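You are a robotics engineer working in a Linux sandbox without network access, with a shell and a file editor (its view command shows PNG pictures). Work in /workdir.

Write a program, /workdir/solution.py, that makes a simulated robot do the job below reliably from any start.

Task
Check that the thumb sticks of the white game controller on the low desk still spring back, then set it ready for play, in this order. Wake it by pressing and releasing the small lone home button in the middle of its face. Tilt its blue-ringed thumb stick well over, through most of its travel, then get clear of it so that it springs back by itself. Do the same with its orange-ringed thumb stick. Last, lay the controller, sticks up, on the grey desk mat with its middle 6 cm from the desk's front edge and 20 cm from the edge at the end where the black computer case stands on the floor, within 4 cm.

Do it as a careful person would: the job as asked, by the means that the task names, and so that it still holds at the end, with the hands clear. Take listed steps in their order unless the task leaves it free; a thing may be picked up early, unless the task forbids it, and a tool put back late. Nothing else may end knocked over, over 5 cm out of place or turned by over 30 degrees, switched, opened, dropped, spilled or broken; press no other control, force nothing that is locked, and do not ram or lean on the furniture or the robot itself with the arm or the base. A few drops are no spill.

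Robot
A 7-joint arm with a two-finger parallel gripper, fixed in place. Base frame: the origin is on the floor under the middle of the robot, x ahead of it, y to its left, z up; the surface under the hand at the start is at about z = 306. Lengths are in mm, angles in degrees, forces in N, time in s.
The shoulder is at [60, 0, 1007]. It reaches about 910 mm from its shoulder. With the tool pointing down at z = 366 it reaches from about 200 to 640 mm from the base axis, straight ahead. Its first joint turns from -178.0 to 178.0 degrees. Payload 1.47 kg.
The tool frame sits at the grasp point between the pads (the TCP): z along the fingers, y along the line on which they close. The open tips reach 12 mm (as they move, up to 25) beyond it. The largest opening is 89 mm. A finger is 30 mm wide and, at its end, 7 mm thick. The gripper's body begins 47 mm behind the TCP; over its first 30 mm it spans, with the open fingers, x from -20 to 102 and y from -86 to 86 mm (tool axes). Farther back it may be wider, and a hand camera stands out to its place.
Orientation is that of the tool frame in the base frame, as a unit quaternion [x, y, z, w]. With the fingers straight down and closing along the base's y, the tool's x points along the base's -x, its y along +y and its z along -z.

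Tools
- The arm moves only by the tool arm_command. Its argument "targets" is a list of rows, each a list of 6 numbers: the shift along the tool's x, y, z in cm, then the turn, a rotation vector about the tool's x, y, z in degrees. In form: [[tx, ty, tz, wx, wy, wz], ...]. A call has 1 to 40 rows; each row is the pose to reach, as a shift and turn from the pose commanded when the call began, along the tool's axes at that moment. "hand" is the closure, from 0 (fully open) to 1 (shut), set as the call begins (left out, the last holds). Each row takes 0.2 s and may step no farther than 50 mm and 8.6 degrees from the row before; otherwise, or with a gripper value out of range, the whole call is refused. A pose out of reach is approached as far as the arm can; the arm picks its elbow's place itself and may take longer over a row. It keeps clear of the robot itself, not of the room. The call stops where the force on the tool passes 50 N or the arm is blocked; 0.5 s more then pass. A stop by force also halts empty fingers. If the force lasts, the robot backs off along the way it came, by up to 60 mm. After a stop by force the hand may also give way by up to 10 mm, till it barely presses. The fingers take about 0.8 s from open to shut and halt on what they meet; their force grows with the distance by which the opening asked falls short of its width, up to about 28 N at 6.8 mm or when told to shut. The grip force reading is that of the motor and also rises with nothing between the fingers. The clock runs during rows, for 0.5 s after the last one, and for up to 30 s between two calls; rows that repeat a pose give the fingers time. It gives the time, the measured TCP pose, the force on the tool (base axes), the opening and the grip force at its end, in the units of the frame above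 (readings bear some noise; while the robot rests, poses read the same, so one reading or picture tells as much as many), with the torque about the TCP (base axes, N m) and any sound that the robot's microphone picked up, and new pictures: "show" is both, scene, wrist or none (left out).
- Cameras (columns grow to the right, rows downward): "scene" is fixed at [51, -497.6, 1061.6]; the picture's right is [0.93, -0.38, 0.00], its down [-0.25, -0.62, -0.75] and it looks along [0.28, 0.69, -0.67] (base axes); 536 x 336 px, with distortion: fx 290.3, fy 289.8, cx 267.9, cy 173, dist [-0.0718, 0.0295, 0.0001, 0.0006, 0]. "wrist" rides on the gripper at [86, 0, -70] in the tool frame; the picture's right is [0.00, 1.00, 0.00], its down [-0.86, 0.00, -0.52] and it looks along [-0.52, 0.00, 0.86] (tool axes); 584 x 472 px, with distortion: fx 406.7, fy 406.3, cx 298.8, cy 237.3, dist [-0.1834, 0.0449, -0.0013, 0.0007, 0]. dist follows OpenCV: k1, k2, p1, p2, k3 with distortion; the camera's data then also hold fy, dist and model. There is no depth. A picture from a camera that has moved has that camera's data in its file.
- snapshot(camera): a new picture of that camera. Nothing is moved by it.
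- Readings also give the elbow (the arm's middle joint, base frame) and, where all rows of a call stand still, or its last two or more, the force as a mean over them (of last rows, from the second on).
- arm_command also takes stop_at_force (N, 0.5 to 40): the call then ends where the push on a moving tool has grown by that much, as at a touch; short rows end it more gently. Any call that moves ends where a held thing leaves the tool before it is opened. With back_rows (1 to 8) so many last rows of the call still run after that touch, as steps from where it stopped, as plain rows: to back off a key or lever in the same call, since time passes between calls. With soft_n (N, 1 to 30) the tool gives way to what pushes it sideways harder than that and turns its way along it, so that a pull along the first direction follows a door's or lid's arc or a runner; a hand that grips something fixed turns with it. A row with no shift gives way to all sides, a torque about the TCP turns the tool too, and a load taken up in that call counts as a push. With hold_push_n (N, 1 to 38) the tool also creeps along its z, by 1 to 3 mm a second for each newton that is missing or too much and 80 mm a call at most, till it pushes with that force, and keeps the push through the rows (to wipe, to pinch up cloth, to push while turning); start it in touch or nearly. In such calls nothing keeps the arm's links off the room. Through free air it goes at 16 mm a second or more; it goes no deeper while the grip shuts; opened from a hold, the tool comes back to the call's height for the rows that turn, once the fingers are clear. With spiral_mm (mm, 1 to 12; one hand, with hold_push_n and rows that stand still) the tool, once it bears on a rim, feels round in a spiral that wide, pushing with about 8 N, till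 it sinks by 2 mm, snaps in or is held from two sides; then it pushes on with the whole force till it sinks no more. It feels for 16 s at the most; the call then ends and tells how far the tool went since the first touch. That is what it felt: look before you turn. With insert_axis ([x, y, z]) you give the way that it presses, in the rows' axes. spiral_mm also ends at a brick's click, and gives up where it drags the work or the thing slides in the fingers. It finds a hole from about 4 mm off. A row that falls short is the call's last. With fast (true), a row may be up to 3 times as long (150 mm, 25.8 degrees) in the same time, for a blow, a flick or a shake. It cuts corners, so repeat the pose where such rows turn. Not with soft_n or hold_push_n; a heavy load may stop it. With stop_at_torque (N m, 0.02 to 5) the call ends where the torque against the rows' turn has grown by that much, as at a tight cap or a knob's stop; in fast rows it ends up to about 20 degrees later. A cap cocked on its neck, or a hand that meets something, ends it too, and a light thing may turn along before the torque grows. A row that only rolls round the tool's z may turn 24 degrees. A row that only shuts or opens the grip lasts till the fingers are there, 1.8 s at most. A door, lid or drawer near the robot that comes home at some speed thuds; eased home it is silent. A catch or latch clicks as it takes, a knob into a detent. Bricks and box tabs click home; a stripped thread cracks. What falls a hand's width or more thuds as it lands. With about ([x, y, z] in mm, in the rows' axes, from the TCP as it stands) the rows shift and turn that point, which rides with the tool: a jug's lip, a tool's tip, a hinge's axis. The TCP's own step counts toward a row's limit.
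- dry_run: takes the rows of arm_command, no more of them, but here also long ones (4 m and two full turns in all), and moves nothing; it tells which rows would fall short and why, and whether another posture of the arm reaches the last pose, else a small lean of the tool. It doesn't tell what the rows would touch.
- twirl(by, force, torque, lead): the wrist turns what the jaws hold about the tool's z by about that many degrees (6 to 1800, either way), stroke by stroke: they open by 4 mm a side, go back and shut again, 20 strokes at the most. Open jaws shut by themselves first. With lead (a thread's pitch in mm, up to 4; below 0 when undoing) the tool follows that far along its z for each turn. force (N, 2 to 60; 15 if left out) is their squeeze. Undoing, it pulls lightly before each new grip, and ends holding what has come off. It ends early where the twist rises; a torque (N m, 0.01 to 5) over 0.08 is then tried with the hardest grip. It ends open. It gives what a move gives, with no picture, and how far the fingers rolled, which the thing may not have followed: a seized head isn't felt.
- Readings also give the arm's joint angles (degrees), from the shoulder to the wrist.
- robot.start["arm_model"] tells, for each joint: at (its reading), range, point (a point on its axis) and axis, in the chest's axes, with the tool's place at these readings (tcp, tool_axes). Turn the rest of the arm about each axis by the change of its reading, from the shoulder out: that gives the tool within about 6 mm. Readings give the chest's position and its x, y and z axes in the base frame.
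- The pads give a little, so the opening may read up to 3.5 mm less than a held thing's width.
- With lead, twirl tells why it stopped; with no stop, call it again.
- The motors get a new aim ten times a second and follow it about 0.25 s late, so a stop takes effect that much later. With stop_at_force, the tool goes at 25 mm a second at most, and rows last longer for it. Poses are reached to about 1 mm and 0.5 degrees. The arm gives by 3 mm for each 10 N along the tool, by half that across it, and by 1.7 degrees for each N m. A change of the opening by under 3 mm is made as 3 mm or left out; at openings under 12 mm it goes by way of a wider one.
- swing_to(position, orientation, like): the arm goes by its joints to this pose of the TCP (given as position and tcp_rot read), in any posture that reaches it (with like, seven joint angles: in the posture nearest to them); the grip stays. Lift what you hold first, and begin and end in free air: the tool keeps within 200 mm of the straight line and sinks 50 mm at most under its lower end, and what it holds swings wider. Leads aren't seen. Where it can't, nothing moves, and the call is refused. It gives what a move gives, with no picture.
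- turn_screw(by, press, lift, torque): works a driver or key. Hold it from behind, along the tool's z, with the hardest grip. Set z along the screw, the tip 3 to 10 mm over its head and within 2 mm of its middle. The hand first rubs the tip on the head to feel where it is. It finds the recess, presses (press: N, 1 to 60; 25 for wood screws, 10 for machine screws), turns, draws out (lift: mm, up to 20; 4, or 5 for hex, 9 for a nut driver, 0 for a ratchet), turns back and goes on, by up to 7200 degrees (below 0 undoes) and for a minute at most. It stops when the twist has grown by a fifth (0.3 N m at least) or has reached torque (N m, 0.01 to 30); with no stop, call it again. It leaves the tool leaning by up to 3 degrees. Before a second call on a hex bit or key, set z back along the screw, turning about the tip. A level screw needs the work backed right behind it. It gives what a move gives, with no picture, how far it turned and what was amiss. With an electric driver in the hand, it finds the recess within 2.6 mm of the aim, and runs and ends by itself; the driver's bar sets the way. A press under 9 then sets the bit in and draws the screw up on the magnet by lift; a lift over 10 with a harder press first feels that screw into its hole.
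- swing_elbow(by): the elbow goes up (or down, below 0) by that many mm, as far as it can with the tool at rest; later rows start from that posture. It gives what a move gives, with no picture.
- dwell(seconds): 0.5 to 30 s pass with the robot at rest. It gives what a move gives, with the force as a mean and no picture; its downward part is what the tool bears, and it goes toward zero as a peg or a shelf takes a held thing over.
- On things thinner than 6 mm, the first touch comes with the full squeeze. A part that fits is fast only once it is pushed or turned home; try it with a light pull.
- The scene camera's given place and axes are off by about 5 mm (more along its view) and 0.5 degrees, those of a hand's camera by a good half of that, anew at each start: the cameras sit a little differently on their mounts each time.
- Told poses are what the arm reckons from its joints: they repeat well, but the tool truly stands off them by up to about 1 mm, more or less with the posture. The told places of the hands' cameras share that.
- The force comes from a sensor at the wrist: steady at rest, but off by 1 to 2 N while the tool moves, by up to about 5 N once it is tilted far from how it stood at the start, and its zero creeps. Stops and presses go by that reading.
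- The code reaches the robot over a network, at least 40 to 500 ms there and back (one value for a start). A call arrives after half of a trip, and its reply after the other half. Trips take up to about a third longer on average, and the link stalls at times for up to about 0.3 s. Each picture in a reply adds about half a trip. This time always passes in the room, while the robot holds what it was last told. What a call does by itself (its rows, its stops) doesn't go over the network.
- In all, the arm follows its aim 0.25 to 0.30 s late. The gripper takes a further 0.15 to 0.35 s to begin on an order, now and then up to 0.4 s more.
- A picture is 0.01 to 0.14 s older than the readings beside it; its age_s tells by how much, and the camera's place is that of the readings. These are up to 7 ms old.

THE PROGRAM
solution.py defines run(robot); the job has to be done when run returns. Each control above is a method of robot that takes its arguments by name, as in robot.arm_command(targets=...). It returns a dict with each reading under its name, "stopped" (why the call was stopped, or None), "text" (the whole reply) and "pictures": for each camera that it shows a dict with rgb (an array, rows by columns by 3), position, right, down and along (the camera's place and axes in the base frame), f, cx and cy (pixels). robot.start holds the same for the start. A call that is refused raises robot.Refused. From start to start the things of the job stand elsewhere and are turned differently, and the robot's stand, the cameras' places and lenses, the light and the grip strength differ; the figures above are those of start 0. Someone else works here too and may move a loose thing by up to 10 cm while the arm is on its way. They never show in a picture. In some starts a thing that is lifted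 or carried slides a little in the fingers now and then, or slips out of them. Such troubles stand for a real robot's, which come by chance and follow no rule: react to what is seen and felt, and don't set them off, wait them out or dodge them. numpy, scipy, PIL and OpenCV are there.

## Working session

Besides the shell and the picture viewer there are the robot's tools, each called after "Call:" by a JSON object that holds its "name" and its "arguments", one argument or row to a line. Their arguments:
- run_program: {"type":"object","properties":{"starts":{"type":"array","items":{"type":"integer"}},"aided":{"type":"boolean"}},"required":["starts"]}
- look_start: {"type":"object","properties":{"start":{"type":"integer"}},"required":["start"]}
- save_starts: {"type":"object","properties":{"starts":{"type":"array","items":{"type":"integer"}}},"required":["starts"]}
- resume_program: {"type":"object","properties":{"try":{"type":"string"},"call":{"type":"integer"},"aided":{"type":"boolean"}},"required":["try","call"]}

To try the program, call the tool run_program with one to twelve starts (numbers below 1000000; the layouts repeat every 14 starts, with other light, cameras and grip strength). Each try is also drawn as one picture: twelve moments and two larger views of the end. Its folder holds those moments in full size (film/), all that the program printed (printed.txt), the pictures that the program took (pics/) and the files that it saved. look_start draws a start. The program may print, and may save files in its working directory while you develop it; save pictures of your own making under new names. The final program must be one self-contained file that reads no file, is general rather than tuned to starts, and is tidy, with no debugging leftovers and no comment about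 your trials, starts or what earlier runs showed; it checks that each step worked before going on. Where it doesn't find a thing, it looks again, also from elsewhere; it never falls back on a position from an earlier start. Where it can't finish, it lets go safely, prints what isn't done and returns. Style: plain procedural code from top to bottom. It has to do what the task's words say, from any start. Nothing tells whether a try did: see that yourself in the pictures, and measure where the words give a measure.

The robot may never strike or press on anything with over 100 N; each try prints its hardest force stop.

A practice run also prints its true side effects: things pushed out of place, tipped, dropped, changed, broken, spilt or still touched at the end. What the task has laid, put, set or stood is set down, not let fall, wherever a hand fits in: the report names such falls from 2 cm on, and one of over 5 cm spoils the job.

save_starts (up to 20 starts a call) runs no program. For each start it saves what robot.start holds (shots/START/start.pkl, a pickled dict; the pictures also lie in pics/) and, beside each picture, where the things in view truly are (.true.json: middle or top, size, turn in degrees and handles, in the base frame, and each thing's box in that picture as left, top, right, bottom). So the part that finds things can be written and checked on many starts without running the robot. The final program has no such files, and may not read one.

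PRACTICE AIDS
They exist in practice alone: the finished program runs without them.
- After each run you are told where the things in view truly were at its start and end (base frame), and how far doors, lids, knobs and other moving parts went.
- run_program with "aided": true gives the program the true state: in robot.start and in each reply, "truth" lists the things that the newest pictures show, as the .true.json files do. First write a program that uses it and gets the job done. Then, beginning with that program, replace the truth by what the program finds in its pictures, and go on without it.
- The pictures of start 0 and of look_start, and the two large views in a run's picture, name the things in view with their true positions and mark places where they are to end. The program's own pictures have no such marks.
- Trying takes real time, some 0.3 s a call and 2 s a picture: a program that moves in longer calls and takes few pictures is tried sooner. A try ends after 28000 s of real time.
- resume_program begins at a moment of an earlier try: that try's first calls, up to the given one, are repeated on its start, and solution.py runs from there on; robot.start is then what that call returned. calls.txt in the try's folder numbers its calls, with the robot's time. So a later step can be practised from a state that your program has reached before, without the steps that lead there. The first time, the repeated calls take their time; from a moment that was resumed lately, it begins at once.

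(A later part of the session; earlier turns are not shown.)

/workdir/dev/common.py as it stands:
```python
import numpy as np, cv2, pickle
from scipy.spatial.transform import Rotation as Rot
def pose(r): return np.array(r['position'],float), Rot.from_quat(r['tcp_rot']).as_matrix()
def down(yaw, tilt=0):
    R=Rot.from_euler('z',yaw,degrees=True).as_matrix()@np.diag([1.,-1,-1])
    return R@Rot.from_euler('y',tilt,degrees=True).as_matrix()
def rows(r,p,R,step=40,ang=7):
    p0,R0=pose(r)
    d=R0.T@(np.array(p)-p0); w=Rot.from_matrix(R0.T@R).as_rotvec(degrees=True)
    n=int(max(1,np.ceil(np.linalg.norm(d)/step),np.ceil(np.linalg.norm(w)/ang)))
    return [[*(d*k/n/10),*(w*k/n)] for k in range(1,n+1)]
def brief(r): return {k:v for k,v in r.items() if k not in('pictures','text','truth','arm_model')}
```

View /workdir/dev/a.png

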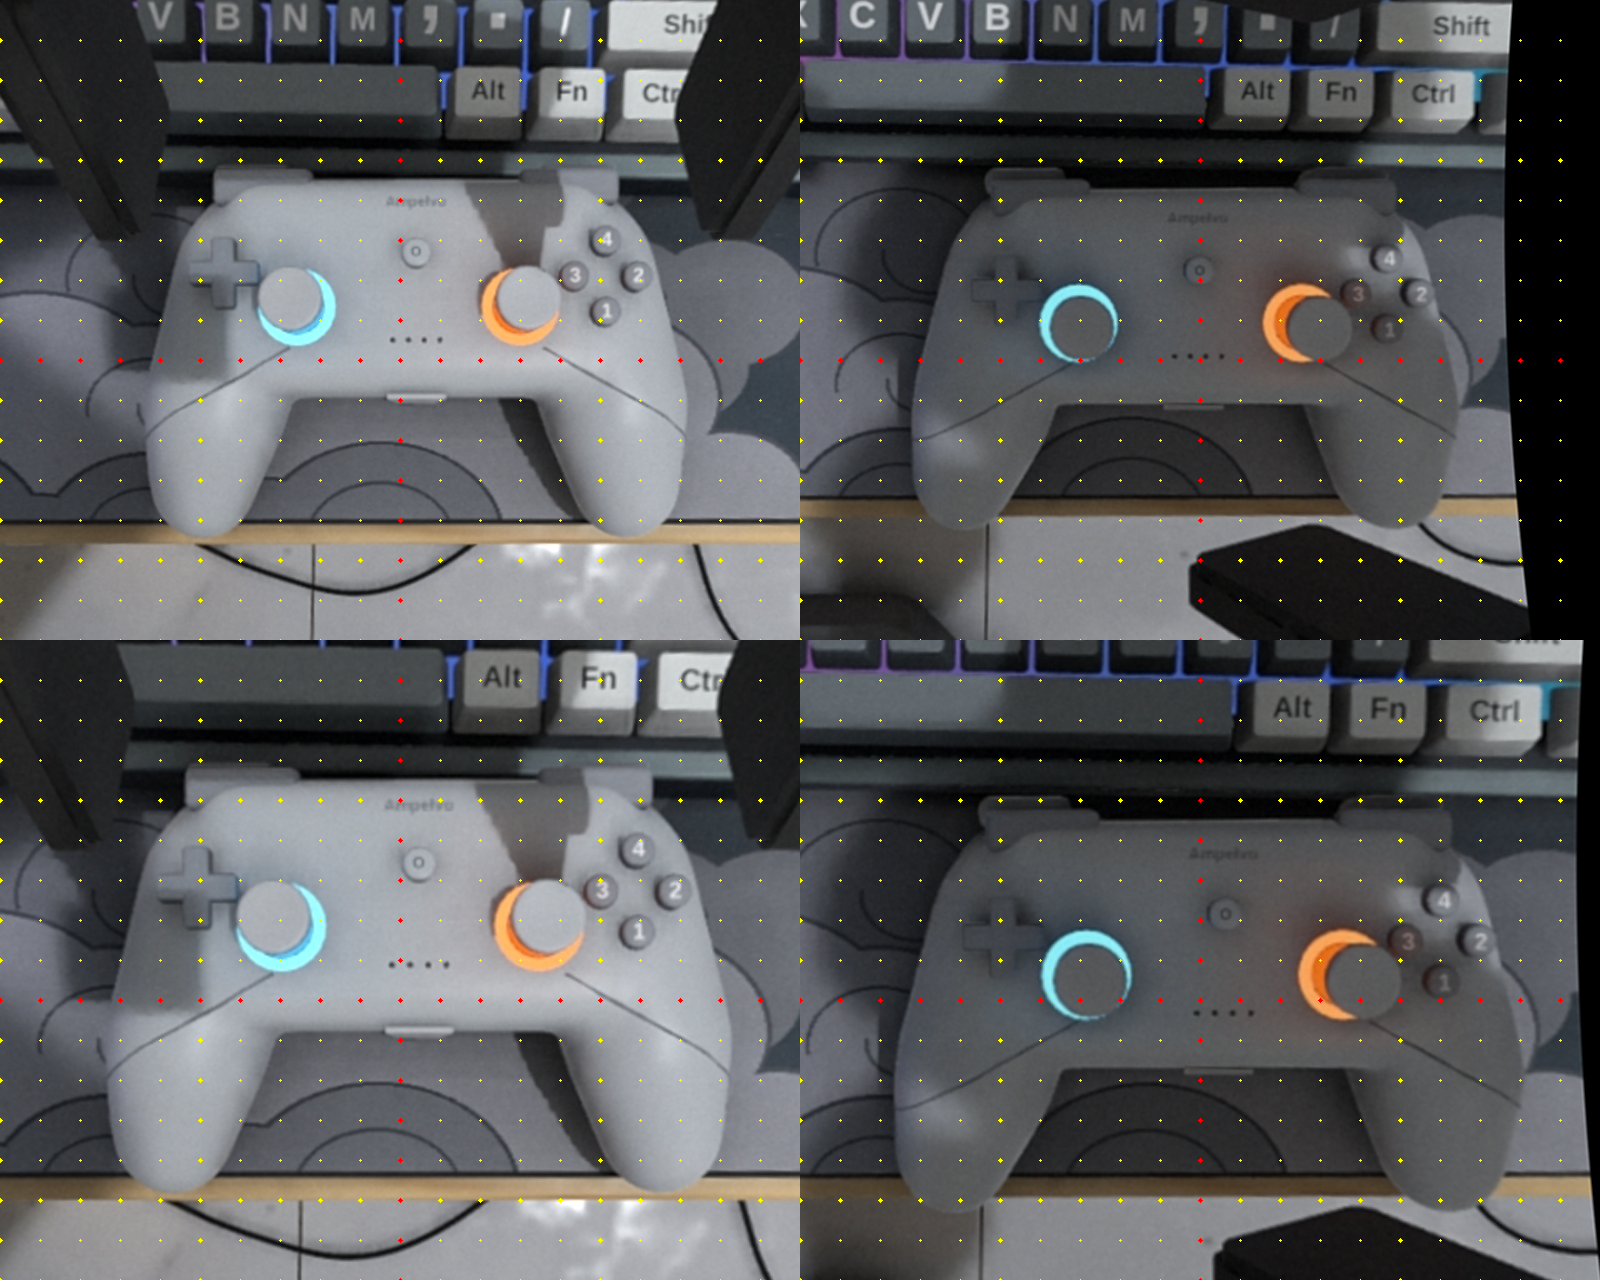

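```bash
cd /workdir; cat dev/common.py > solution.py; cat >> solution.py <<'E'
def run(robot):
    r=robot.start
    T={t['name']:t for t in r['truth']}
    c=np.array(T['game controller']['centre'])*[1,1,0]; u=np.array([1,-1,0])/2**.5; v=np.array([1,1,0])/2**.5; z=np.array([0,0,1.])
    log=[]
    def rep(tag):
        T={t['name']:t for t in r.get('truth',[])}
        p=np.array(r['position'])-c
        print(tag,r['t'],'uvz',np.round([p@u,p@v,p[2]],1),'F',np.round([np.dot(r['wrist_force'],a) for a in(u,v,z)],2),r['opening'],r['finger_force'],r['stopped'],r['joint angles'],[(n,T[n]['now']) for n in T if 'home' in n or 'stick' in n],[(T[n]['centre'],T[n]['tilt']) for n in T if n=='game controller'])
        log.append((tag,r))
    def go(tag,p,R,step=40,hold=2,show='wrist',**k):
        nonlocal r
        rr=rows(r,p,R,step)
        r=robot.arm_command(targets=rr+rr[-1:]*hold,show=show,**k)
        rep(tag)
    P=lambda a,b,h:c+a*u+b*v+h*z
    go('a',P(0,-20,520),down(180))
    go('b',P(0,-20,520),down(70))
    go('c',P(0,-20,520),down(315))
    D=down(315)
    go('d',P(0,18,430),D,hand=1)
    go('e',P(-3,27,390),D)
    go('touch',P(-3,27,368),D,step=0.7,hold=0,stop_at_force=3)
    print(r['text'])
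    r=robot.dwell(seconds=1); rep('dwell'); print(r['text'])
    h=r['position'][2]
    go('up',P(-3,27,410),D)
    for su in(-30.8+4,25.7-4):
        go('over',P(su,-6,410),D)
        go('behind',P(su,-6,h+6),D)
        for k in range(0,15):
            go('push',P(su,-5+k,h+6),D,hold=3)
        go('up',P(su,9,410),D)
    go('open',P(0,18,430),D,hand=0.24,hold=5)
    go('open',P(0,18,400),D,hand=0.24,hold=5)
    pickle.dump(log,open('log.pkl','wb'))
E
```

```text
(no output)
```

Call:
{"name": "run_program", "arguments": {
  "starts": [11],
  "aided": true
}}

```text
start 11: the program ran to its end; ended at 86 s after 46 calls; force stops 0; side effects: none; picture: runs/003_start11/film.png
truly, at the start (base frame, mm): controller home button middle [499.0, 182.0, 351.0], slid to -0.0 (shut 0.0, open 2.0); blue thumb stick middle [468.0, 194.0, 360.0], turned to -0.0 degrees (shut 0.0, open 22.0); orange thumb stick middle [508.0, 154.0, 360.0], turned to -0.0 degrees (shut 0.0, open 22.0); game controller middle [480.0, 163.0, 330.0], turned -45.0 degrees; desk mat top [594.0, 50.0, 309.0], turned -45.0 degrees; controller one button middle [522.0, 137.0, 351.0], slid to -0.0 (shut 0.0, open 2.0); controller three button middle [523.0, 149.0, 351.0], slid to -0.0 (shut 0.0, open 2.0); controller two button middle [534.0, 138.0, 351.0], slid to -0.0 (shut 0.0, open 2.0); controller four button middle [535.0, 150.0, 351.0], slid to -0.0 (shut 0.0, open 2.0); direction pad middle [461.0, 213.0, 351.0], slid to -0.0 (shut 0.0, open 2.0); next bumper middle [541.0, 167.0, 346.0], slid to -0.0 (shut 0.0, open 1.0); back bumper middle [484.0, 223.0, 346.0], slid to -0.0 (shut 0.0, open 1.0); brake trigger middle [485.0, 230.0, 337.0], slid to -0.0 (shut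 0.0, open 4.0); second alt key middle [548.0, 202.0, 332.0], slid to -0.0 (shut 0.0, open 4.0); function key middle [564.0, 185.0, 332.0], slid to -0.0 (shut 0.0, open 4.0); monitor screen middle [616.0, 319.0, 524.0], turned to -0.0 degrees (shut -4.0, open 15.0)
truly, at the end (base frame, mm): controller home button middle [501.0, 184.0, 351.0], slid to -0.0 (shut 0.0, open 2.0); blue thumb stick middle [470.0, 196.0, 360.0], turned to 0.2 degrees (shut 0.0, open 22.0); orange thumb stick middle [510.0, 156.0, 360.0], turned to 0.0 degrees (shut 0.0, open 22.0); game controller middle [482.0, 165.0, 330.0], turned -45.0 degrees; desk mat top [594.0, 50.0, 309.0], turned -45.0 degrees; controller three button middle [525.0, 151.0, 351.0], slid to -0.0 (shut 0.0, open 2.0); controller one button middle [525.0, 139.0, 351.0], slid to -0.0 (shut 0.0, open 2.0); controller four button middle [537.0, 152.0, 351.0], slid to -0.0 (shut 0.0, open 2.0); direction pad middle [463.0, 215.0, 351.0], slid to -0.0 (shut 0.0, open 2.0); next bumper middle [543.0, 169.0, 346.0], slid to -0.0 (shut 0.0, open 1.0); back bumper middle [486.0, 225.0, 346.0], slid to -0.0 (shut 0.0, open 1.0); controller two button middle [537.0, 140.0, 351.0], slid to -0.0 (shut 0.0, open 2.0); throttle trigger middle [549.0, 170.0, 337.0], slid to -0.0 (shut 0.0, open 4.0); brake trigger middle [486.0, 232.0, 337.0], slid to -0.0 (shut 0.0, open 4.0); second alt key middle [548.0, 202.0, 332.0], slid to -0.0 (shut 0.0, open 4.0); function key middle [564.0, 185.0, 332.0], slid to -0.0 (shut 0.0, open 4.0)
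truly, parts that move: controller home button slides from 0 (shut) to 2 (open) mm: -0 at the start, -0 to -0 on the way, -0 at the end; blue thumb stick turns from 0 (shut) to 22 (open) degrees: -0 at the start, -0 to 22 on the way, 0.2 at the end; orange thumb stick turns from 0 (shut) to 22 (open) degrees: -0 at the start, -0 to 20 on the way, 0 at the end; controller one button slides from 0 (shut) to 2 (open) mm: -0 at the start, -0 to -0 on the way, -0 at the end; controller three button slides from 0 (shut) to 2 (open) mm: -0 at the start, -0 to -0 on the way, -0 at the end; controller two button slides from 0 (shut) to 2 (open) mm: -0 at the start, -0 to -0 on the way, -0 at the end; controller four button slides from 0 (shut) to 2 (open) mm: -0 at the start, -0 to -0 on the way, -0 at the end; direction pad slides from 0 (shut) to 2 (open) mm: -0 at the start, -0 to -0 on the way, -0 at the end
 1.1 383.1] F [-0.07 -0.21  0.1 ] 0.0 23.0 None [24.1, 87.4, -1.6, 89.3, 25.4, 4.1, 43.8] [('controller home button', -0.0), ('orange thumb stick', 4.0)] [([480.0, 164.0, 330.0], 0)]
push 68.9 uvz [ 21.5   2.  383.3] F [-0.28 -0.14  0.  ] 0.0 22.9 None [24.1, 87.4, -1.4, 89.5, 25.4, 3.3, 43.7] [('controller home button', -0.0), ('orange thumb stick', 7.2)] [([480.0, 164.0, 330.0], 0)]
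push 70.5 uvz [ 21.6   3.4 383. ] F [-0.14 -0.28 -0.2 ] 0.0 22.2 None [25.0, 87.6, -2.0, 89.2, 25.6, 3.7, 44.4] [('controller home button', -0.0), ('orange thumb stick', 10.0)] [([480.0, 164.0, 330.0], 0)]
push 72.2 uvz [ 21.9   4.1 382.7] F [-0.28 -0.28 -0.1 ] 0.0 23.1 None [24.3, 87.6, -1.6, 89.0, 25.5, 3.7, 43.9] [('controller home button', -0.0), ('orange thumb stick', 12.0)] [([480.0, 164.0, 330.0], 0)]
push 73.8 uvz [ 21.1   4.9 383.9] F [ 0.35 -0.35 -0.5 ] 0.0 22.6 None [24.4, 87.4, -1.6, 89.2, 25.5, 3.7, 44.0] [('controller home button', -0.0), ('orange thumb stick', 14.2)] [([480.0, 164.0, 330.0], 0)]
push 75.5 uvz [ 21.9   6.1 382.8] F [-0.35 -0.64  0.1 ] 0.0 23.0 None [24.5, 87.7, -1.7, 88.5, 25.5, 4.1, 44.1] [('controller home button', -0.0), ('orange thumb stick', 17.6)] [([480.0, 164.0, 330.0], 0)]
push 77.1 uvz [ 22.    6.  382.8] F [-0.21 -0.49  0.  ] 0.0 22.7 None [24.5, 87.7, -1.7, 88.5, 25.5, 4.1, 44.1] [('controller home button', -0.0), ('orange thumb stick', 17.1)] [([480.0, 164.0, 330.0], 0)]
push 78.7 uvz [ 21.3   8.7 383.7] F [-0.35 -0.64 -0.3 ] 0.0 23.0 None [24.8, 87.7, -1.9, 88.3, 25.5, 4.5, 44.4] [('controller home button', -0.0), ('orange thumb stick', 19.8)] [([482.0, 164.0, 330.0], 0)]
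push 80.4 uvz [ 22.1   9.3 382.7] F [-0.35 -0.78  0.  ] 0.0 22.1 None [25.5, 88.0, -2.5, 87.8, 25.4, 4.8, 44.7] [('controller home button', -0.0), ('orange thumb stick', 20.0)] [([482.0, 164.0, 330.0], 0)]
up 81.8 uvz [ 21.7   8.8 410.7] F [0. 0. 0.] 0.0 22.7 None [24.8, 82.3, -1.8, 93.9, 25.9, 4.1, 43.8] [('controller home button', -0.0), ('orange thumb stick', 0.0)] [([482.0, 165.0, 330.0], 0)]
open 83.8 uvz [-3.000e-01  1.780e+01  4.299e+02] F [-0.28 -0.    0.  ] 67.3 0.1 None [27.8, 78.6, -1.8, 97.6, 27.0, 4.3, 45.6] [('controller home button', -0.0), ('blue thumb stick', 0.2), ('orange thumb stick', 0.0)] [([482.0, 165.0, 330.0], 0)]
open 86.0 uvz [  0.4  17.7 399.9] F [0.   0.14 0.1 ] 67.3 0.0 None [27.7, 84.5, -1.8, 91.7, 26.6, 4.4, 46.0] [('controller home button', -0.0), ('blue thumb stick', 0.2), ('orange thumb stick', 0.0)] [([482.0, 165.0, 330.0], 0)]
```

```bash
cd /workdir; sed 's/controller home button/H/; s/ thumb stick//g' runs/003_start11/printed.txt | cut -c1-230
```

```text
a 1.3 uvz [ -0.  -20.6 520.2] F [-0.14  0.14  0.  ] 88.7 0.0 None [-1.0, 62.5, 12.0, 113.6, -67.8, 11.5, -108.1] [('H', -0.0), ('blue', -0.0), ('orange', -0.0)] [([480.0, 163.0, 330.0], 0)]
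b 5.8 uvz [ 5.000e-01 -1.970e+01  5.201e+02] F [-0.28 -0.    0.2 ] 88.7 0.0 None [14.4, 60.0, 1.0, 118.9, -27.7, 1.4, -27.2] [('H', -0.0), ('blue', -0.0), ('orange', -0.0)] [([480.0, 163.0, 330.0], 0)]
c 10.5 uvz [-5.000e-01 -1.940e+01  5.199e+02] F [-0.21  0.07  0.1 ] 88.7 0.0 None [25.8, 60.0, -0.9, 118.9, 27.2, 1.3, 42.8] [('H', -0.0), ('blue', -0.0), ('orange', -0.0)] [([480.0, 163.0, 330.0], 0)]
d 12.9 uvz [1.000e-01 1.790e+01 4.296e+02] F [-0.07  0.07  0.1 ] 0.0 22.7 None [28.2, 78.7, -2.1, 97.7, 26.7, 4.1, 46.4] [('H', -0.0), ('blue', -0.0), ('orange', -0.0)] [([480.0, 163.0, 330.0], 0)]
e 14.6 uvz [ -2.8  27.2 389.8] F [-0.21  0.07  0.1 ] 0.0 22.6 None [28.6, 86.9, -2.2, 87.9, 26.2, 5.7, 47.6] [('H', -0.0), ('blue', -0.0), ('orange', -0.0)] [([480.0, 163.0, 330.0], 0)]
touch 20.0 uvz [ -2.9  26.8 377.1] F [-0.21 -0.35  1.2 ] 0.0 22.5 stopped in row 23: the force on the tool changed by as much as was asked; the commanded pose now lies on the row's line, as far along as the tool got [29.3, 89.5, -
t: 20.0
position: [496.9, 184.0, 377.1]
tcp_rot: [0.925, -0.381, 0.0, 0.001]
wrist_force: [-0.4, -0.1, 1.2]
torque: [-0.03, -0.01, 0.0]
opening: 0.0
finger_force: 22.5
joint angles: [29.3, 89.5, -2.8, 85.0, 26.0, 6.1, 48.1]
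elbow: [317.1, 141.0, 957.1]
joints allow a turn about the tool's z of: [150.0, -290.0]
chest position: [0.0, -0.1, 1007.0]
chest axes: [[1.0, 0.0, 0.0], [0.0, 1.0, 0.0], [0.0, 0.0, 1.0]]
heard: click
stopped in row 23: the force on the tool changed by as much as was asked; the commanded pose now lies on the row's line, as far along as the tool got
dwell 21.8 uvz [ -2.9  26.8 377.2] F [-0.21 -0.35  1.1 ] 0.0 21.8 None [29.3, 89.5, -2.8, 85.0, 26.0, 6.1, 48.2] [('blue', -0.0), ('orange', -0.0)] [([480.0, 163.0, 330.0], 0)]
t: 21.8
position: [496.9, 184.0, 377.2]
tcp_rot: [0.925, -0.381, 0.0, 0.001]
wrist_force: [-0.4, -0.1, 1.1]
mean force: [-0.37, -0.12, 1.06]
torque: [-0.03, -0.01, 0.01]
opening: 0.0
finger_force: 21.8
joint angles: [29.3, 89.5, -2.8, 85.0, 26.0, 6.1, 48.2]
elbow: [317.1, 141.0, 957.1]
chest position: [0.0, -0.1, 1007.0]
chest axes: [[1.0, 0.0, 0.0], [0.0, 1.0, 0.0], [0.0, 0.0, 1.0]]
up 23.1 uvz [ -3.3  27.  409.5] F [-0.14  0.28  0.  ] 0.0 22.9 None [28.8, 83.0, -2.1, 92.4, 26.5, 4.8, 47.0] [('H', -0.0), ('blue', -0.0), ('orange', -0.0)] [([480.0, 163.0, 330.0], 0)]
over 24.7 uvz [-26.9  -6.2 410.3] F [-0.14 -0.   -0.1 ] 0.0 22.2 None [28.2, 80.9, 0.6, 100.5, 27.6, -1.5, 45.8] [('H', -0.0), ('blue', -0.0), ('orange', -0.0)] [([480.0, 163.0, 330.0], 0)]
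behind 26.2 uvz [-26.6  -5.5 382.8] F [-0.21  0.07  0.1 ] 0.0 22.2 None [28.4, 86.3, 0.4, 94.8, 27.2, -1.0, 46.2] [('H', -0.0), ('blue', -0.0), ('orange', -0.0)] [([480.0, 163.0, 330.0], 0)]
push 27.9 uvz [-26.7  -5.4 382.9] F [-0.21  0.07  0.1 ] 0.0 22.5 None [28.4, 86.3, 0.4, 94.8, 27.2, -1.0, 46.2] [('H', -0.0), ('blue', -0.0), ('orange', -0.0)] [([480.0, 163.0, 330.0], 0)]
push 29.6 uvz [-27.1  -4.2 383.9] F [-0.28 -0.    0.1 ] 0.0 22.6 None [28.6, 86.1, 0.3, 94.8, 27.3, -0.9, 46.3] [('H', -0.0), ('blue', -0.0), ('orange', -0.0)] [([480.0, 163.0, 330.0], 0)]
push 31.2 uvz [-26.9  -2.5 382.9] F [-0.21 -0.07  0.1 ] 0.0 22.7 None [27.7, 86.4, 1.0, 94.6, 27.0, -1.6, 45.8] [('H', -0.0), ('blue', -0.0), ('orange', -0.0)] [([480.0, 163.0, 330.0], 0)]
push 32.9 uvz [-26.8  -1.9 383.1] F [-0.14 -0.   -0.3 ] 0.0 22.4 None [28.8, 86.4, 0.1, 94.1, 27.3, -0.4, 46.5] [('H', -0.0), ('blue', -0.0), ('orange', -0.0)] [([480.0, 163.0, 330.0], 0)]
push 34.5 uvz [-26.2  -1.2 383.1] F [-0.28 -0.   -0.1 ] 0.0 22.5 None [28.8, 86.4, 0.0, 93.9, 27.3, -0.3, 46.6] [('H', -0.0), ('blue', 0.5), ('orange', -0.0)] [([480.0, 163.0, 330.0], 0)]
push 36.1 uvz [-26.9  -0.8 383.1] F [-0.28 -0.   -0.2 ] 0.0 22.8 None [29.0, 86.4, 0.0, 93.9, 27.4, -0.2, 46.7] [('H', -0.0), ('blue', 1.1), ('orange', -0.0)] [([480.0, 163.0, 330.0], 0)]
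push 37.8 uvz [-26.9   1.7 382.9] F [-0.42 -0.14 -0.1 ] 0.0 23.2 None [29.3, 86.5, -0.2, 93.4, 27.4, 0.2, 46.9] [('H', -0.0), ('blue', 7.2), ('orange', -0.0)] [([480.0, 163.0, 330.0], 0)]
push 39.4 uvz [-27.    1.8 384.1] F [-0.14 -0.14  0.1 ] 0.0 22.6 None [29.2, 86.3, -0.2, 93.6, 27.4, 0.2, 46.9] [('H', -0.0), ('blue', 7.7), ('orange', -0.0)] [([480.0, 163.0, 330.0], 0)]
push 41.1 uvz [-27.1   3.2 383. ] F [-0.42 -0.42 -0.3 ] 0.0 22.5 None [29.0, 86.6, 0.1, 93.3, 27.2, -0.1, 46.5] [('H', -0.0), ('blue', 10.6), ('orange', -0.0)] [([480.0, 163.0, 330.0], 0)]
push 42.8 uvz [-26.3   3.8 383. ] F [-0.35 -0.35  0.1 ] 0.0 23.3 None [29.1, 86.6, 0.0, 93.1, 27.4, 0.1, 46.8] [('H', -0.0), ('blue', 12.7), ('orange', -0.0)] [([480.0, 163.0, 330.0], 0)]
push 44.5 uvz [-26.8   4.9 382.9] F [-0.07 -0.49  0.4 ] 0.0 22.6 None [29.2, 86.7, -0.1, 92.9, 27.5, 0.3, 47.0] [('H', -0.0), ('blue', 15.9), ('orange', -0.0)] [([480.0, 163.0, 330.0], 0)]
push 46.1 uvz [-27.3   6.4 384. ] F [-0.42 -0.57 -0.6 ] 0.0 22.7 None [29.4, 86.5, -0.2, 92.8, 27.3, 0.6, 46.8] [('H', -0.0), ('blue', 18.3), ('orange', -0.0)] [([480.0, 163.0, 330.0], 0)]
push 47.7 uvz [-26.3   7.2 383. ] F [ 0.   -0.71  0.1 ] 0.0 22.9 None [29.7, 86.8, -0.6, 92.1, 27.4, 1.7, 47.4] [('H', -0.0), ('blue', 19.6), ('orange', -0.0)] [([480.0, 163.0, 330.0], 0)]
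push 49.3 uvz [-27.    7.6 383. ] F [-0.21 -0.64  0.1 ] 0.0 23.0 None [30.4, 86.8, -1.0, 92.3, 27.5, 1.1, 47.6] [('H', -0.0), ('blue', 20.4), ('orange', -0.0)] [([480.0, 163.0, 330.0], 0)]
push 51.1 uvz [-26.4   9.  382.9] F [ 0.   -0.99  0.3 ] 0.0 23.2 None [29.8, 86.9, -0.6, 92.0, 27.5, 1.3, 47.4] [('H', -0.0), ('blue', 22.0), ('orange', -0.0)] [([480.0, 164.0, 331.0], 1)]
up 52.5 uvz [-26.9   9.1 410.5] F [-0.21 -0.07 -0.1 ] 0.0 22.8 None [29.7, 81.5, -0.4, 97.7, 28.0, 0.8, 46.9] [('H', -0.0), ('blue', 0.3), ('orange', -0.0)] [([480.0, 164.0, 330.0], 0)]
over 54.2 uvz [ 21.5  -5.5 410.3] F [-0.42 -0.14  0.  ] 0.0 22.9 None [23.1, 81.7, -0.6, 96.7, 25.7, 1.6, 42.4] [('H', -0.0), ('blue', 0.3), ('orange', -0.0)] [([480.0, 164.0, 330.0], 0)]
behind 55.7 uvz [ 21.2  -6.5 382.5] F [-0.14 -0.    0.1 ] 0.0 22.9 None [23.1, 87.2, -0.7, 91.1, 25.3, 1.9, 42.8] [('H', -0.0), ('orange', -0.0)] [([480.0, 164.0, 330.0], 0)]
push 57.3 uvz [ 22.3  -4.8 383.3] F [-0.35 -0.21  0.1 ] 0.0 22.5 None [23.2, 87.0, -0.9, 90.9, 25.3, 2.2, 42.9] [('H', -0.0), ('orange', -0.0)] [([480.0, 164.0, 330.0], 0)]
push 58.9 uvz [ 21.6  -3.6 383.4] F [-0.28 -0.14  0.1 ] 0.0 22.3 None [23.6, 87.1, -1.2, 90.4, 25.1, 3.2, 43.0] [('H', -0.0), ('orange', -0.0)] [([480.0, 164.0, 330.0], 0)]
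push 60.6 uvz [ 21.3  -3.7 383.4] F [-0.21 -0.07  0.1 ] 0.0 22.0 None [24.2, 87.2, -1.5, 90.7, 25.6, 2.4, 43.7] [('H', -0.0), ('orange', -0.0)] [([480.0, 164.0, 330.0], 0)]
push 62.3 uvz [ 21.8  -1.6 383.3] F [-0.21 -0.07 -0.1 ] 0.0 22.7 None [23.6, 87.2, -1.1, 90.3, 25.4, 2.7, 43.3] [('H', -0.0), ('orange', -0.0)] [([480.0, 164.0, 330.0], 0)]
push 63.9 uvz [ 21.9  -1.6 383.3] F [-0.14 -0.    0.1 ] 0.0 23.0 None [23.6, 87.2, -1.1, 90.3, 25.4, 2.7, 43.3] [('H', -0.0), ('orange', -0.0)] [([480.0, 164.0, 330.0], 0)]
push 65.6 uvz [2.15e+01 1.00e-01 3.83e+02] F [-0.07 -0.35  0.  ] 0.0 23.1 None [23.8, 87.4, -1.2, 89.9, 25.2, 3.0, 43.2] [('H', -0.0), ('orange', 2.2)] [([480.0, 164.0, 330.0], 0)]
push 67.2 uvz [ 22.2   1.1 383.1] F [-0.07 -0.21  0.1 ] 0.0 23.0 None [24.1, 87.4, -1.6, 89.3, 25.4, 4.1, 43.8] [('H', -0.0), ('orange', 4.0)] [([480.0, 164.0, 330.0], 0)]
push 68.9 uvz [ 21.5   2.  383.3] F [-0.28 -0.14  0.  ] 0.0 22.9 None [24.1, 87.4, -1.4, 89.5, 25.4, 3.3, 43.7] [('H', -0.0), ('orange', 7.2)] [([480.0, 164.0, 330.0], 0)]
push 70.5 uvz [ 21.6   3.4 383. ] F [-0.14 -0.28 -0.2 ] 0.0 22.2 None [25.0, 87.6, -2.0, 89.2, 25.6, 3.7, 44.4] [('H', -0.0), ('orange', 10.0)] [([480.0, 164.0, 330.0], 0)]
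push 72.2 uvz [ 21.9   4.1 382.7] F [-0.28 -0.28 -0.1 ] 0.0 23.1 None [24.3, 87.6, -1.6, 89.0, 25.5, 3.7, 43.9] [('H', -0.0), ('orange', 12.0)] [([480.0, 164.0, 330.0], 0)]
push 73.8 uvz [ 21.1   4.9 383.9] F [ 0.35 -0.35 -0.5 ] 0.0 22.6 None [24.4, 87.4, -1.6, 89.2, 25.5, 3.7, 44.0] [('H', -0.0), ('orange', 14.2)] [([480.0, 164.0, 330.0], 0)]
push 75.5 uvz [ 21.9   6.1 382.8] F [-0.35 -0.64  0.1 ] 0.0 23.0 None [24.5, 87.7, -1.7, 88.5, 25.5, 4.1, 44.1] [('H', -0.0), ('orange', 17.6)] [([480.0, 164.0, 330.0], 0)]
push 77.1 uvz [ 22.    6.  382.8] F [-0.21 -0.49  0.  ] 0.0 22.7 None [24.5, 87.7, -1.7, 88.5, 25.5, 4.1, 44.1] [('H', -0.0), ('orange', 17.1)] [([480.0, 164.0, 330.0], 0)]
push 78.7 uvz [ 21.3   8.7 383.7] F [-0.35 -0.64 -0.3 ] 0.0 23.0 None [24.8, 87.7, -1.9, 88.3, 25.5, 4.5, 44.4] [('H', -0.0), ('orange', 19.8)] [([482.0, 164.0, 330.0], 0)]
push 80.4 uvz [ 22.1   9.3 382.7] F [-0.35 -0.78  0.  ] 0.0 22.1 None [25.5, 88.0, -2.5, 87.8, 25.4, 4.8, 44.7] [('H', -0.0), ('orange', 20.0)] [([482.0, 164.0, 330.0], 0)]
up 81.8 uvz [ 21.7   8.8 410.7] F [0. 0. 0.] 0.0 22.7 None [24.8, 82.3, -1.8, 93.9, 25.9, 4.1, 43.8] [('H', -0.0), ('orange', 0.0)] [([482.0, 165.0, 330.0], 0)]
open 83.8 uvz [-3.000e-01  1.780e+01  4.299e+02] F [-0.28 -0.    0.  ] 67.3 0.1 None [27.8, 78.6, -1.8, 97.6, 27.0, 4.3, 45.6] [('H', -0.0), ('blue', 0.2), ('orange', 0.0)] [([482.0, 165.0, 330.0], 0)]
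open 86.0 uvz [  0.4  17.7 399.9] F [0.   0.14 0.1 ] 67.3 0.0 None [27.7, 84.5, -1.8, 91.7, 26.6, 4.4, 46.0] [('H', -0.0), ('blue', 0.2), ('orange', 0.0)] [([482.0, 165.0, 330.0], 0)]
```

```bash
cd /workdir; python3 - <<'E'
import pickle,cv2,numpy as np
L=pickle.load(open('runs/003_start11/log.pkl','rb'))
print([(i,t) for i,(t,r) in enumerate(L)])
ks=[2,3,4,5,7,9,18,23,25,27,41,45]
I=[L[k][1]['pictures']['wrist']['rgb'].copy() for k in ks]
for k,i in zip(ks,I): cv2.putText(i,str(k),(5,25),0,1,(255,255,0),2)
cv2.imwrite('dev/a.png',np.vstack([np.hstack(I[j*4:j*4+4]) for j in range(3)])[...,::-1])
E
```

```text
[(0, 'a'), (1, 'b'), (2, 'c'), (3, 'd'), (4, 'e'), (5, 'touch'), (6, 'dwell'), (7, 'up'), (8, 'over'), (9, 'behind'), (10, 'push'), (11, 'push'), (12, 'push'), (13, 'push'), (14, 'push'), (15, 'push'), (16, 'push'), (17, 'push'), (18, 'push'), (19, 'push'), (20, 'push'), (21, 'push'), (22, 'push'), (23, 'push'), (24, 'push'), (25, 'up'), (26, 'over'), (27, 'behind'), (28, 'push'), (29, 'push'), (30, 'push'), (31, 'push'), (32, 'push'), (33, 'push'), (34, 'push'), (35, 'push'), (36, 'push'), (37, 'push'), (38, 'push'), (39, 'push'), (40, 'push'), (41, 'push'), (42, 'push'), (43, 'up'), (44, 'open'), (45, 'open')]
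```

View /workdir/dev/a.png

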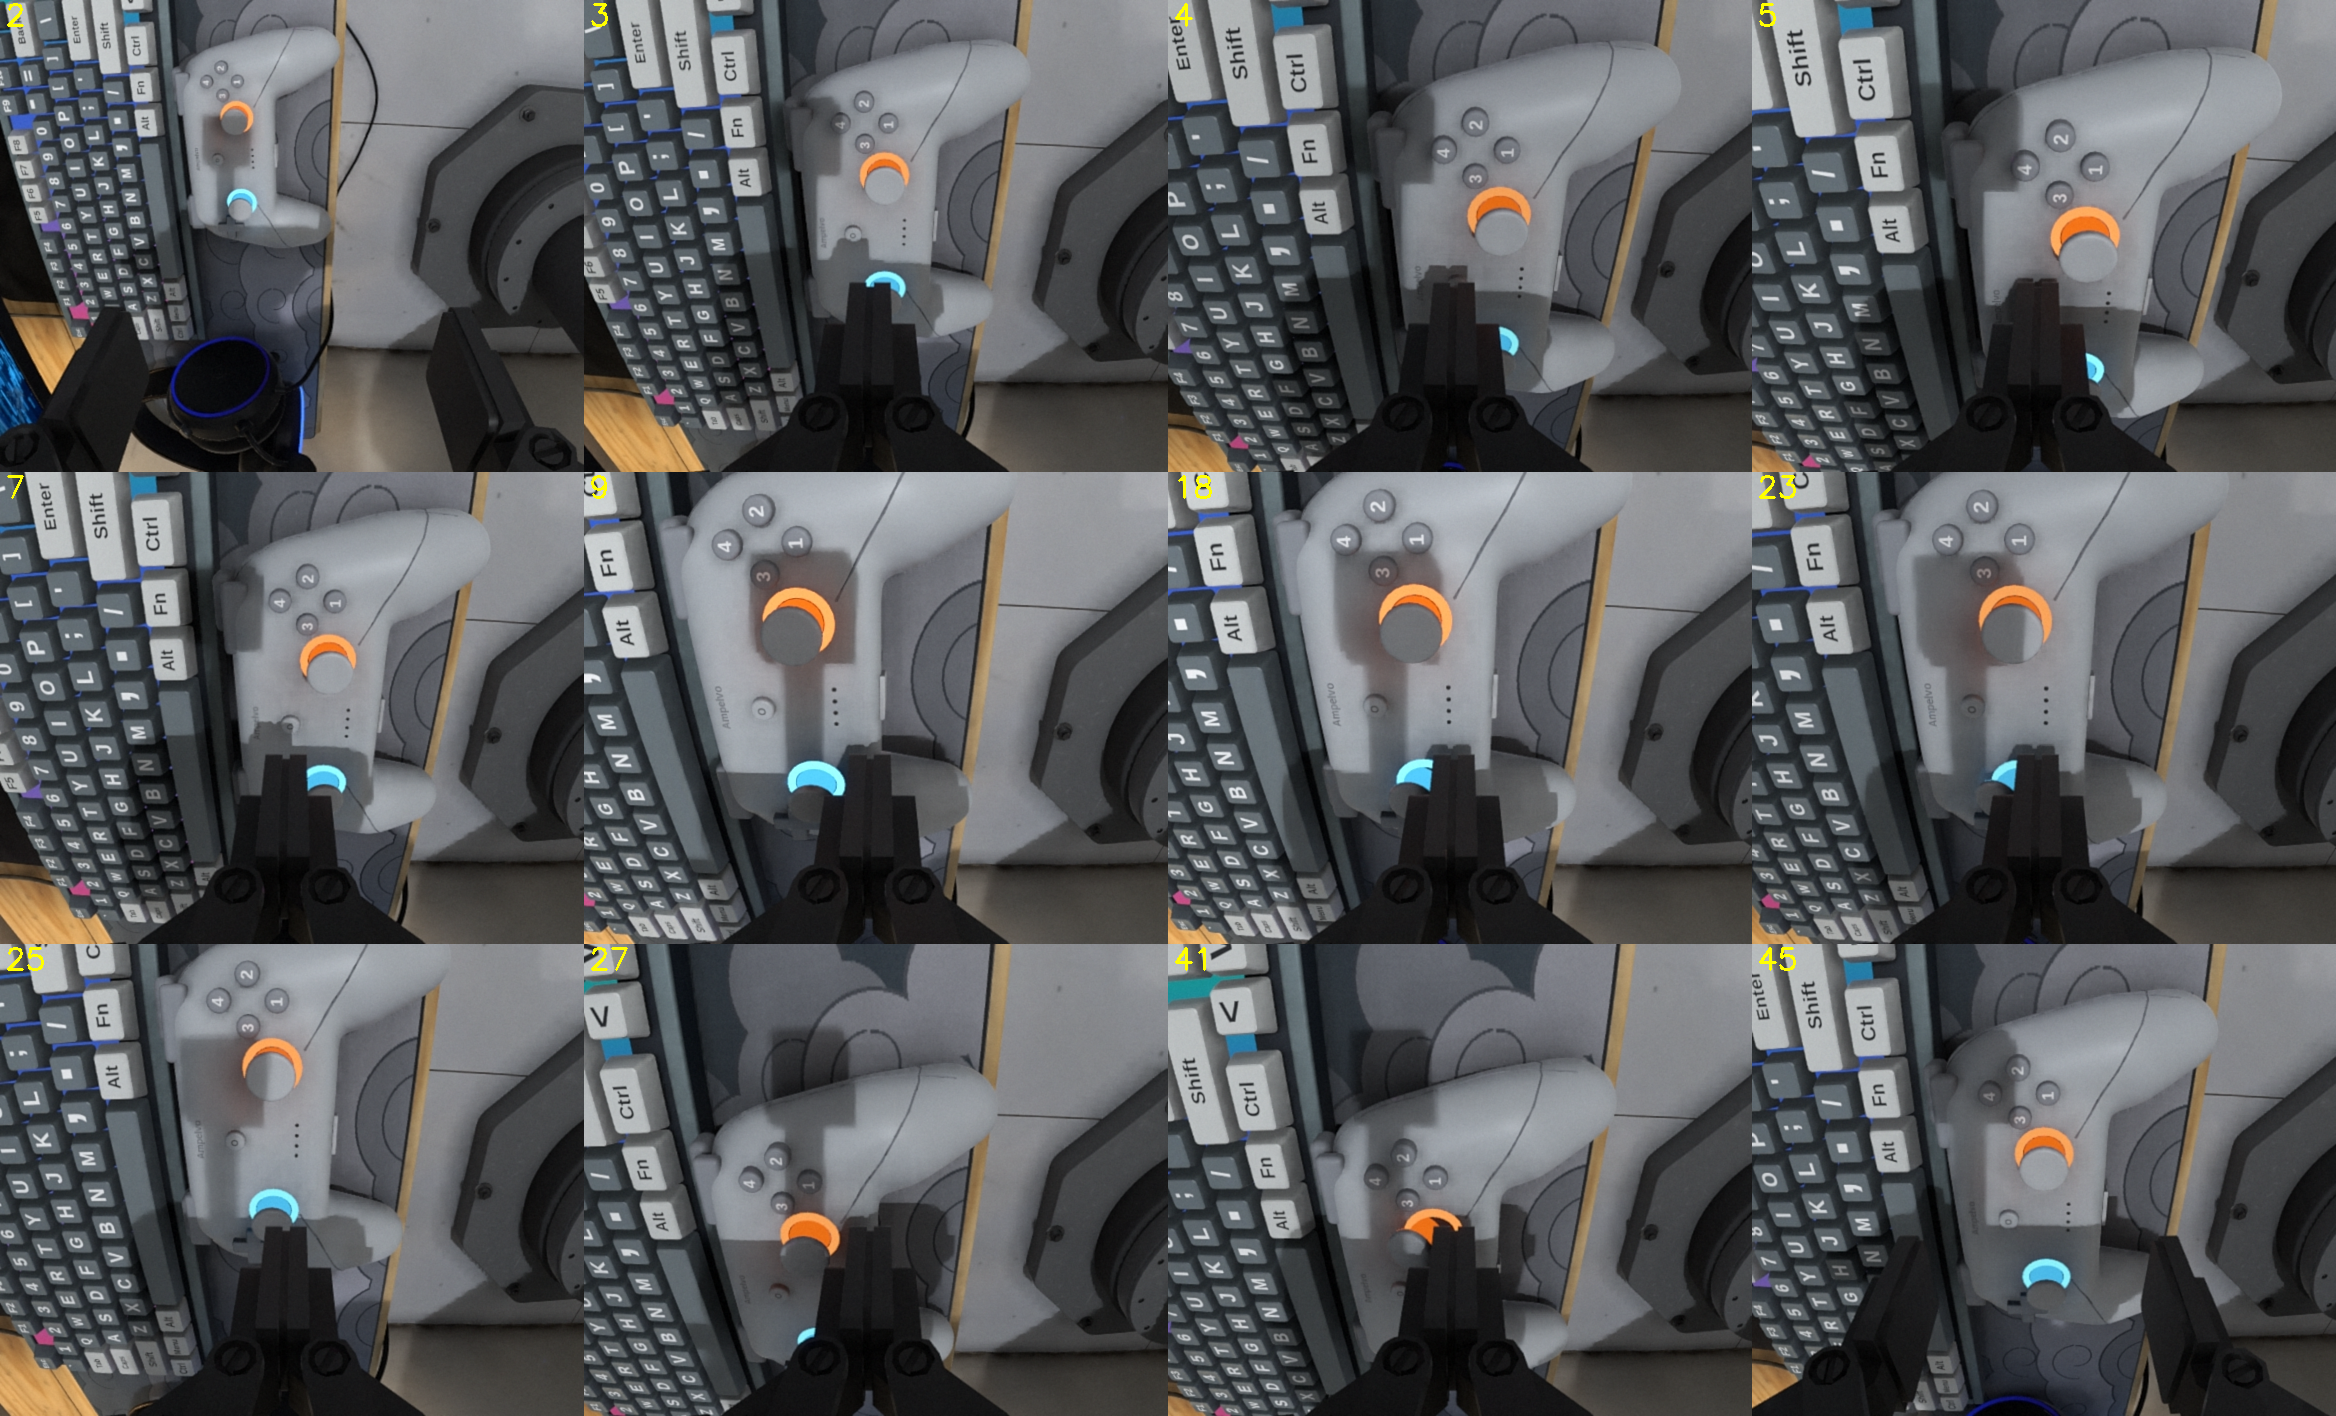

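```bash
cd /workdir; cat dev/common.py > solution.py; cat >> solution.py <<'E'
def run(robot):
    r=robot.start
    T={t['name']:t for t in r['truth']}
    c=np.array(T['game controller']['centre'])*[1,1,0]; u=np.array([1,-1,0])/2**.5; v=np.array([1,1,0])/2**.5; z=np.array([0,0,1.])
    log=[]
    cmd=dict(r)
    def rep(tag):
        T={t['name']:t for t in r.get('truth',[])}
        p=np.array(r['position'])-c
        print(tag,r['t'],'uvz',np.round([p@u,p@v,p[2]],1),'F',np.round([np.dot(r.get('mean force',r['wrist_force']),a) for a in(u,v,z)],2),r['torque'],r['opening'],r['finger_force'],r['stopped'],r.get('heard'),[(n[:6],T[n]['now']) for n in T if 'home' in n or 'stick' in n],[(T[n]['centre'],T[n]['tilt'],T[n]['yaw']) for n in T if n=='game controller'])
        log.append((tag,r))
    def go(tag,p,R,step=40,hold=2,show='wrist',**k):
        nonlocal r,cmd
        rr=rows(cmd,p,R,step)
        r=robot.arm_command(targets=rr+rr[-1:]*hold,show=show,**k)
        cmd=dict(position=p,tcp_rot=Rot.from_matrix(R).as_quat()) if not r['stopped'] else r
        rep(tag)
    P=lambda a,b,h:c+a*u+b*v+h*z
    go('a',P(0,-20,520),down(180))
    go('b',P(0,-20,520),down(70))
    go('c',P(0,-20,520),down(315))
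    D=down(315)
    go('d',P(0,18,430),D,hand=1)
    go('e',P(-3,27,390),D)
    for h in np.arange(380,372.9,-.7):
        go('press%.1f'%h,P(-3,27,h),D,hold=4,show='none')
    go('up',P(-3,27,410),D)
    go('open',P(0,18,430),D,hand=0.24,hold=5)
    go('open',P(0,18,380),D,hand=0.24)
    go('open',P(0,18,352),D,step=3,stop_at_force=3)
    go('shut',P(0,18,352),D,hand=1,hold=6)
    go('lift',P(0,18,362),D,step=3,hold=4)
    go('back',P(0,12,362),D,step=3,hold=4)
    go('carry',P(129,12,362),D,step=10,hold=4,show='both')
    go('in',P(129,20,362),D,step=3,hold=4)
    go('down',P(129,20,349),D,step=1,hold=0,stop_at_force=3)
    go('open',np.array(r['position']),D,hand=0.24,hold=6)
    go('up',P(129,20,430),D,step=10,show='both')
    go('up',P(200,-20,520),D,hand=0,show='both')
    go('up',P(300,-20,540),D,hand=0,show='both')
    go('up',P(200,-20,540),down(315,20),hand=0,show='both')
    pickle.dump(log,open('log.pkl','wb'))
E
```

```text
(no output)
```

Call:
{"name": "run_program", "arguments": {
  "starts": [11],
  "aided": true
}}

```text
start 11: the program ran to its end; ended at 71 s after 31 calls; force stops 0; side effects: none; picture: runs/004_start11/film.png
truly, at the start (base frame, mm): controller home button middle [499.0, 182.0, 351.0], slid to -0.0 (shut 0.0, open 2.0); blue thumb stick middle [468.0, 194.0, 360.0], turned to -0.0 degrees (shut 0.0, open 22.0); orange thumb stick middle [508.0, 154.0, 360.0], turned to -0.0 degrees (shut 0.0, open 22.0); game controller middle [480.0, 163.0, 330.0], turned -45.0 degrees; desk mat top [594.0, 50.0, 309.0], turned -45.0 degrees; controller one button middle [522.0, 137.0, 351.0], slid to -0.0 (shut 0.0, open 2.0); controller three button middle [523.0, 149.0, 351.0], slid to -0.0 (shut 0.0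, open 2.0); controller two button middle [534.0, 138.0, 351.0], slid to -0.0 (shut 0.0, open 2.0); controller four button middle [535.0, 150.0, 351.0], slid to -0.0 (shut 0.0, open 2.0); direction pad middle [461.0, 213.0, 351.0], slid to -0.0 (shut 0.0, open 2.0); next bumper middle [541.0, 167.0, 346.0], slid to -0.0 (shut 0.0, open 1.0); back bumper middle [484.0, 223.0, 346.0], slid to -0.0 (shut 0.0, open 1.0); brake trigger middle [485.0, 230.0, 337.0], slid to -0.0 (shut 0.0, open 4.0); second alt key middle [548.0, 202.0, 332.0], slid to -0.0 (shut 0.0, open 4.0); function key middle [564.0, 185.0, 332.0], slid to -0.0 (shut 0.0, open 4.0); monitor screen middle [616.0, 319.0, 524.0], turned to -0.0 degrees (shut -4.0, open 15.0)
truly, at the end (base frame, mm): controller home button middle [590.0, 90.0, 351.0], slid to -0.0 (shut 0.0, open 2.0); blue thumb stick middle [559.0, 102.0, 360.0], turned to -0.0 degrees (shut 0.0, open 22.0); orange thumb stick middle [600.0, 62.0, 360.0], turned to -0.0 degrees (shut 0.0, open 22.0); game controller middle [571.0, 71.0, 330.0], turned -45.0 degrees; desk mat top [594.0, 50.0, 309.0], turned -45.0 degrees; controller one button middle [614.0, 45.0, 351.0], slid to -0.0 (shut 0.0, open 2.0); controller two button middle [626.0, 46.0, 351.0], slid to -0.0 (shut 0.0, open 2.0); controller three button middle [615.0, 57.0, 351.0], slid to -0.0 (shut 0.0, open 2.0); controller four button middle [627.0, 58.0, 351.0], slid to -0.0 (shut 0.0, open 2.0); next bumper middle [632.0, 75.0, 346.0], slid to -0.0 (shut 0.0, open 1.0); throttle trigger middle [638.0, 76.0, 337.0], slid to -0.0 (shut 0.0, open 4.0); direction pad middle [552.0, 121.0, 351.0], slid to -0.0 (shut 0.0, open 2.0); decimal key middle [656.0, 90.0, 332.0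], slid to -0.0 (shut 0.0, open 4.0); keypad enter key middle [676.0, 83.0, 333.0], slid to -0.0 (shut 0.0, open 4.0); back mouse button middle [696.0, 46.0, 330.0], slid to -0.0 (shut 0.0, open 1.0); keypad zero key middle [643.0, 103.0, 332.0], slid to -0.0 (shut 0.0, open 4.0)
truly, parts that move: controller home button slides from 0 (shut) to 2 (open) mm: -0 at the start, -0 to 1.5 on the way, -0 at the end; blue thumb stick turns from 0 (shut) to 22 (open) degrees: -0 at the start, -0 to -0 on the way, -0 at the end; orange thumb stick turns from 0 (shut) to 22 (open) degrees: -0 at the start, -0 to -0 on the way, -0 at the end; controller one button slides from 0 (shut) to 2 (open) mm: -0 at the start, -0 to -0 on the way, -0 at the end; controller three button slides from 0 (shut) to 2 (open) mm: -0 at the start, -0 to -0 on the way, -0 at the end; controller two button slides from 0 (shut) to 2 (open) mm: -0 at the start, -0 to -0 on the way, -0 at the end; controller four button slides from 0 (shut) to 2 (open) mm: -0 at the start, -0 to -0 on the way, -0 at the end; direction pad slides from 0 (shut) to 2 (open) mm: -0 at the start, -0 to -0 on the way, -0 at the end
 0.0, -0.01] 67.3 0.0 None None [('contro', -0.0), ('blue t', -0.0), ('orange', -0.0)] [([480.0, 163.0, 330.0], 0, -45.0)]
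open 42.4 uvz [  0.4  18.  352.2] F [-0.15  0.02  0.11] [-0.01, 0.0, 0.0] 67.3 0.1 None None [('contro', -0.0), ('blue t', -0.0), ('orange', -0.0)] [([480.0, 163.0, 330.0], 0, -45.0)]
shut 45.2 uvz [  0.9  18.  353.1] F [-0.74  1.35  1.77] [0.0, 0.12, -0.03] 57.1 28.0 None None [('contro', -0.0), ('blue t', -0.0), ('orange', -0.0)] [([480.0, 161.0, 330.0], 0, -45.0)]
lift 47.7 uvz [2.00e-01 1.80e+01 3.62e+02] F [-0.13 -0.08 -2.24] [-0.01, -0.03, -0.01] 57.1 28.0 None None [('contro', -0.0), ('blue t', -0.0), ('orange', -0.0)] [([479.0, 161.0, 339.0], 0, -45.0)]
back 49.7 uvz [3.000e-01 1.160e+01 3.624e+02] F [-0.28  0.3  -2.26] [-0.06, 0.01, 0.0] 57.1 27.8 None None [('contro', -0.0), ('blue t', -0.0), ('orange', -0.0)] [([474.0, 157.0, 339.0], 0, -45.0)]
carry 54.0 uvz [129.2  11.4 362.1] F [-0.15  0.09 -2.3 ] [-0.02, -0.02, -0.01] 57.1 27.7 None None [('contro', -0.0), ('blue t', -0.0), ('orange', -0.0)] [([565.0, 65.0, 339.0], 0, -45.0)]
in 56.3 uvz [129.2  19.2 361.8] F [-0.25 -0.11 -2.21] [0.0, -0.05, -0.01] 57.1 27.6 None None [('contro', -0.0), ('blue t', -0.0), ('orange', -0.0)] [([571.0, 71.0, 339.0], 0, -45.0)]
down 59.2 uvz [129.1  19.1 353.4] F [ 0.   0.  -2.1] [0.0, 0.0, 0.0] 57.1 27.6 stopped in row 11: the force on the tool changed by as much as was asked; the commanded pose now lies on the row's line, as far along as the tool got None [('contro', -0.0), ('blue t', -0.0), ('orange', -0.0)] [([571.0, 71.0, 330.0], 0, -45.0)]
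open 61.5 uvz [129.2  19.4 353.4] F [-0.14  0.07  0.  ] [-0.02, 0.0, -0.01] 67.3 0.1 None None [('contro', -0.0), ('blue t', -0.0), ('orange', -0.0)] [([571.0, 71.0, 330.0], 0, -45.0)]
up 64.3 uvz [128.6  20.6 430.2] F [-0.4   0.05 -0.04] [-0.06, -0.01, 0.0] 67.3 0.2 None None [('contro', -0.0), ('blue t', -0.0), ('orange', -0.0)] [([571.0, 71.0, 330.0], 0, -45.0)]
up 66.5 uvz [199.9 -19.4 519.8] F [-0.3  -0.17  0.19] [-0.03, -0.02, 0.0] 88.7 0.0 None None [('contro', -0.0), ('blue t', -0.0), ('orange', -0.0)] [([571.0, 71.0, 330.0], 0, -45.0)]
up 68.5 uvz [300.  -19.2 540. ] F [ 0.    0.04 -0.01] [-0.01, -0.03, 0.0] 88.7 0.0 None None [('contro', -0.0), ('blue t', -0.0), ('orange', -0.0)] [([571.0, 71.0, 330.0], 0, -45.0)]
up 70.5 uvz [200.  -19.  539.5] F [-0.14 -0.33  0.27] [0.02, 0.0, 0.0] 88.7 0.0 None None [('contro', -0.0), ('blue t', -0.0), ('orange', -0.0)] [([571.0, 71.0, 330.0], 0, -45.0)]
```

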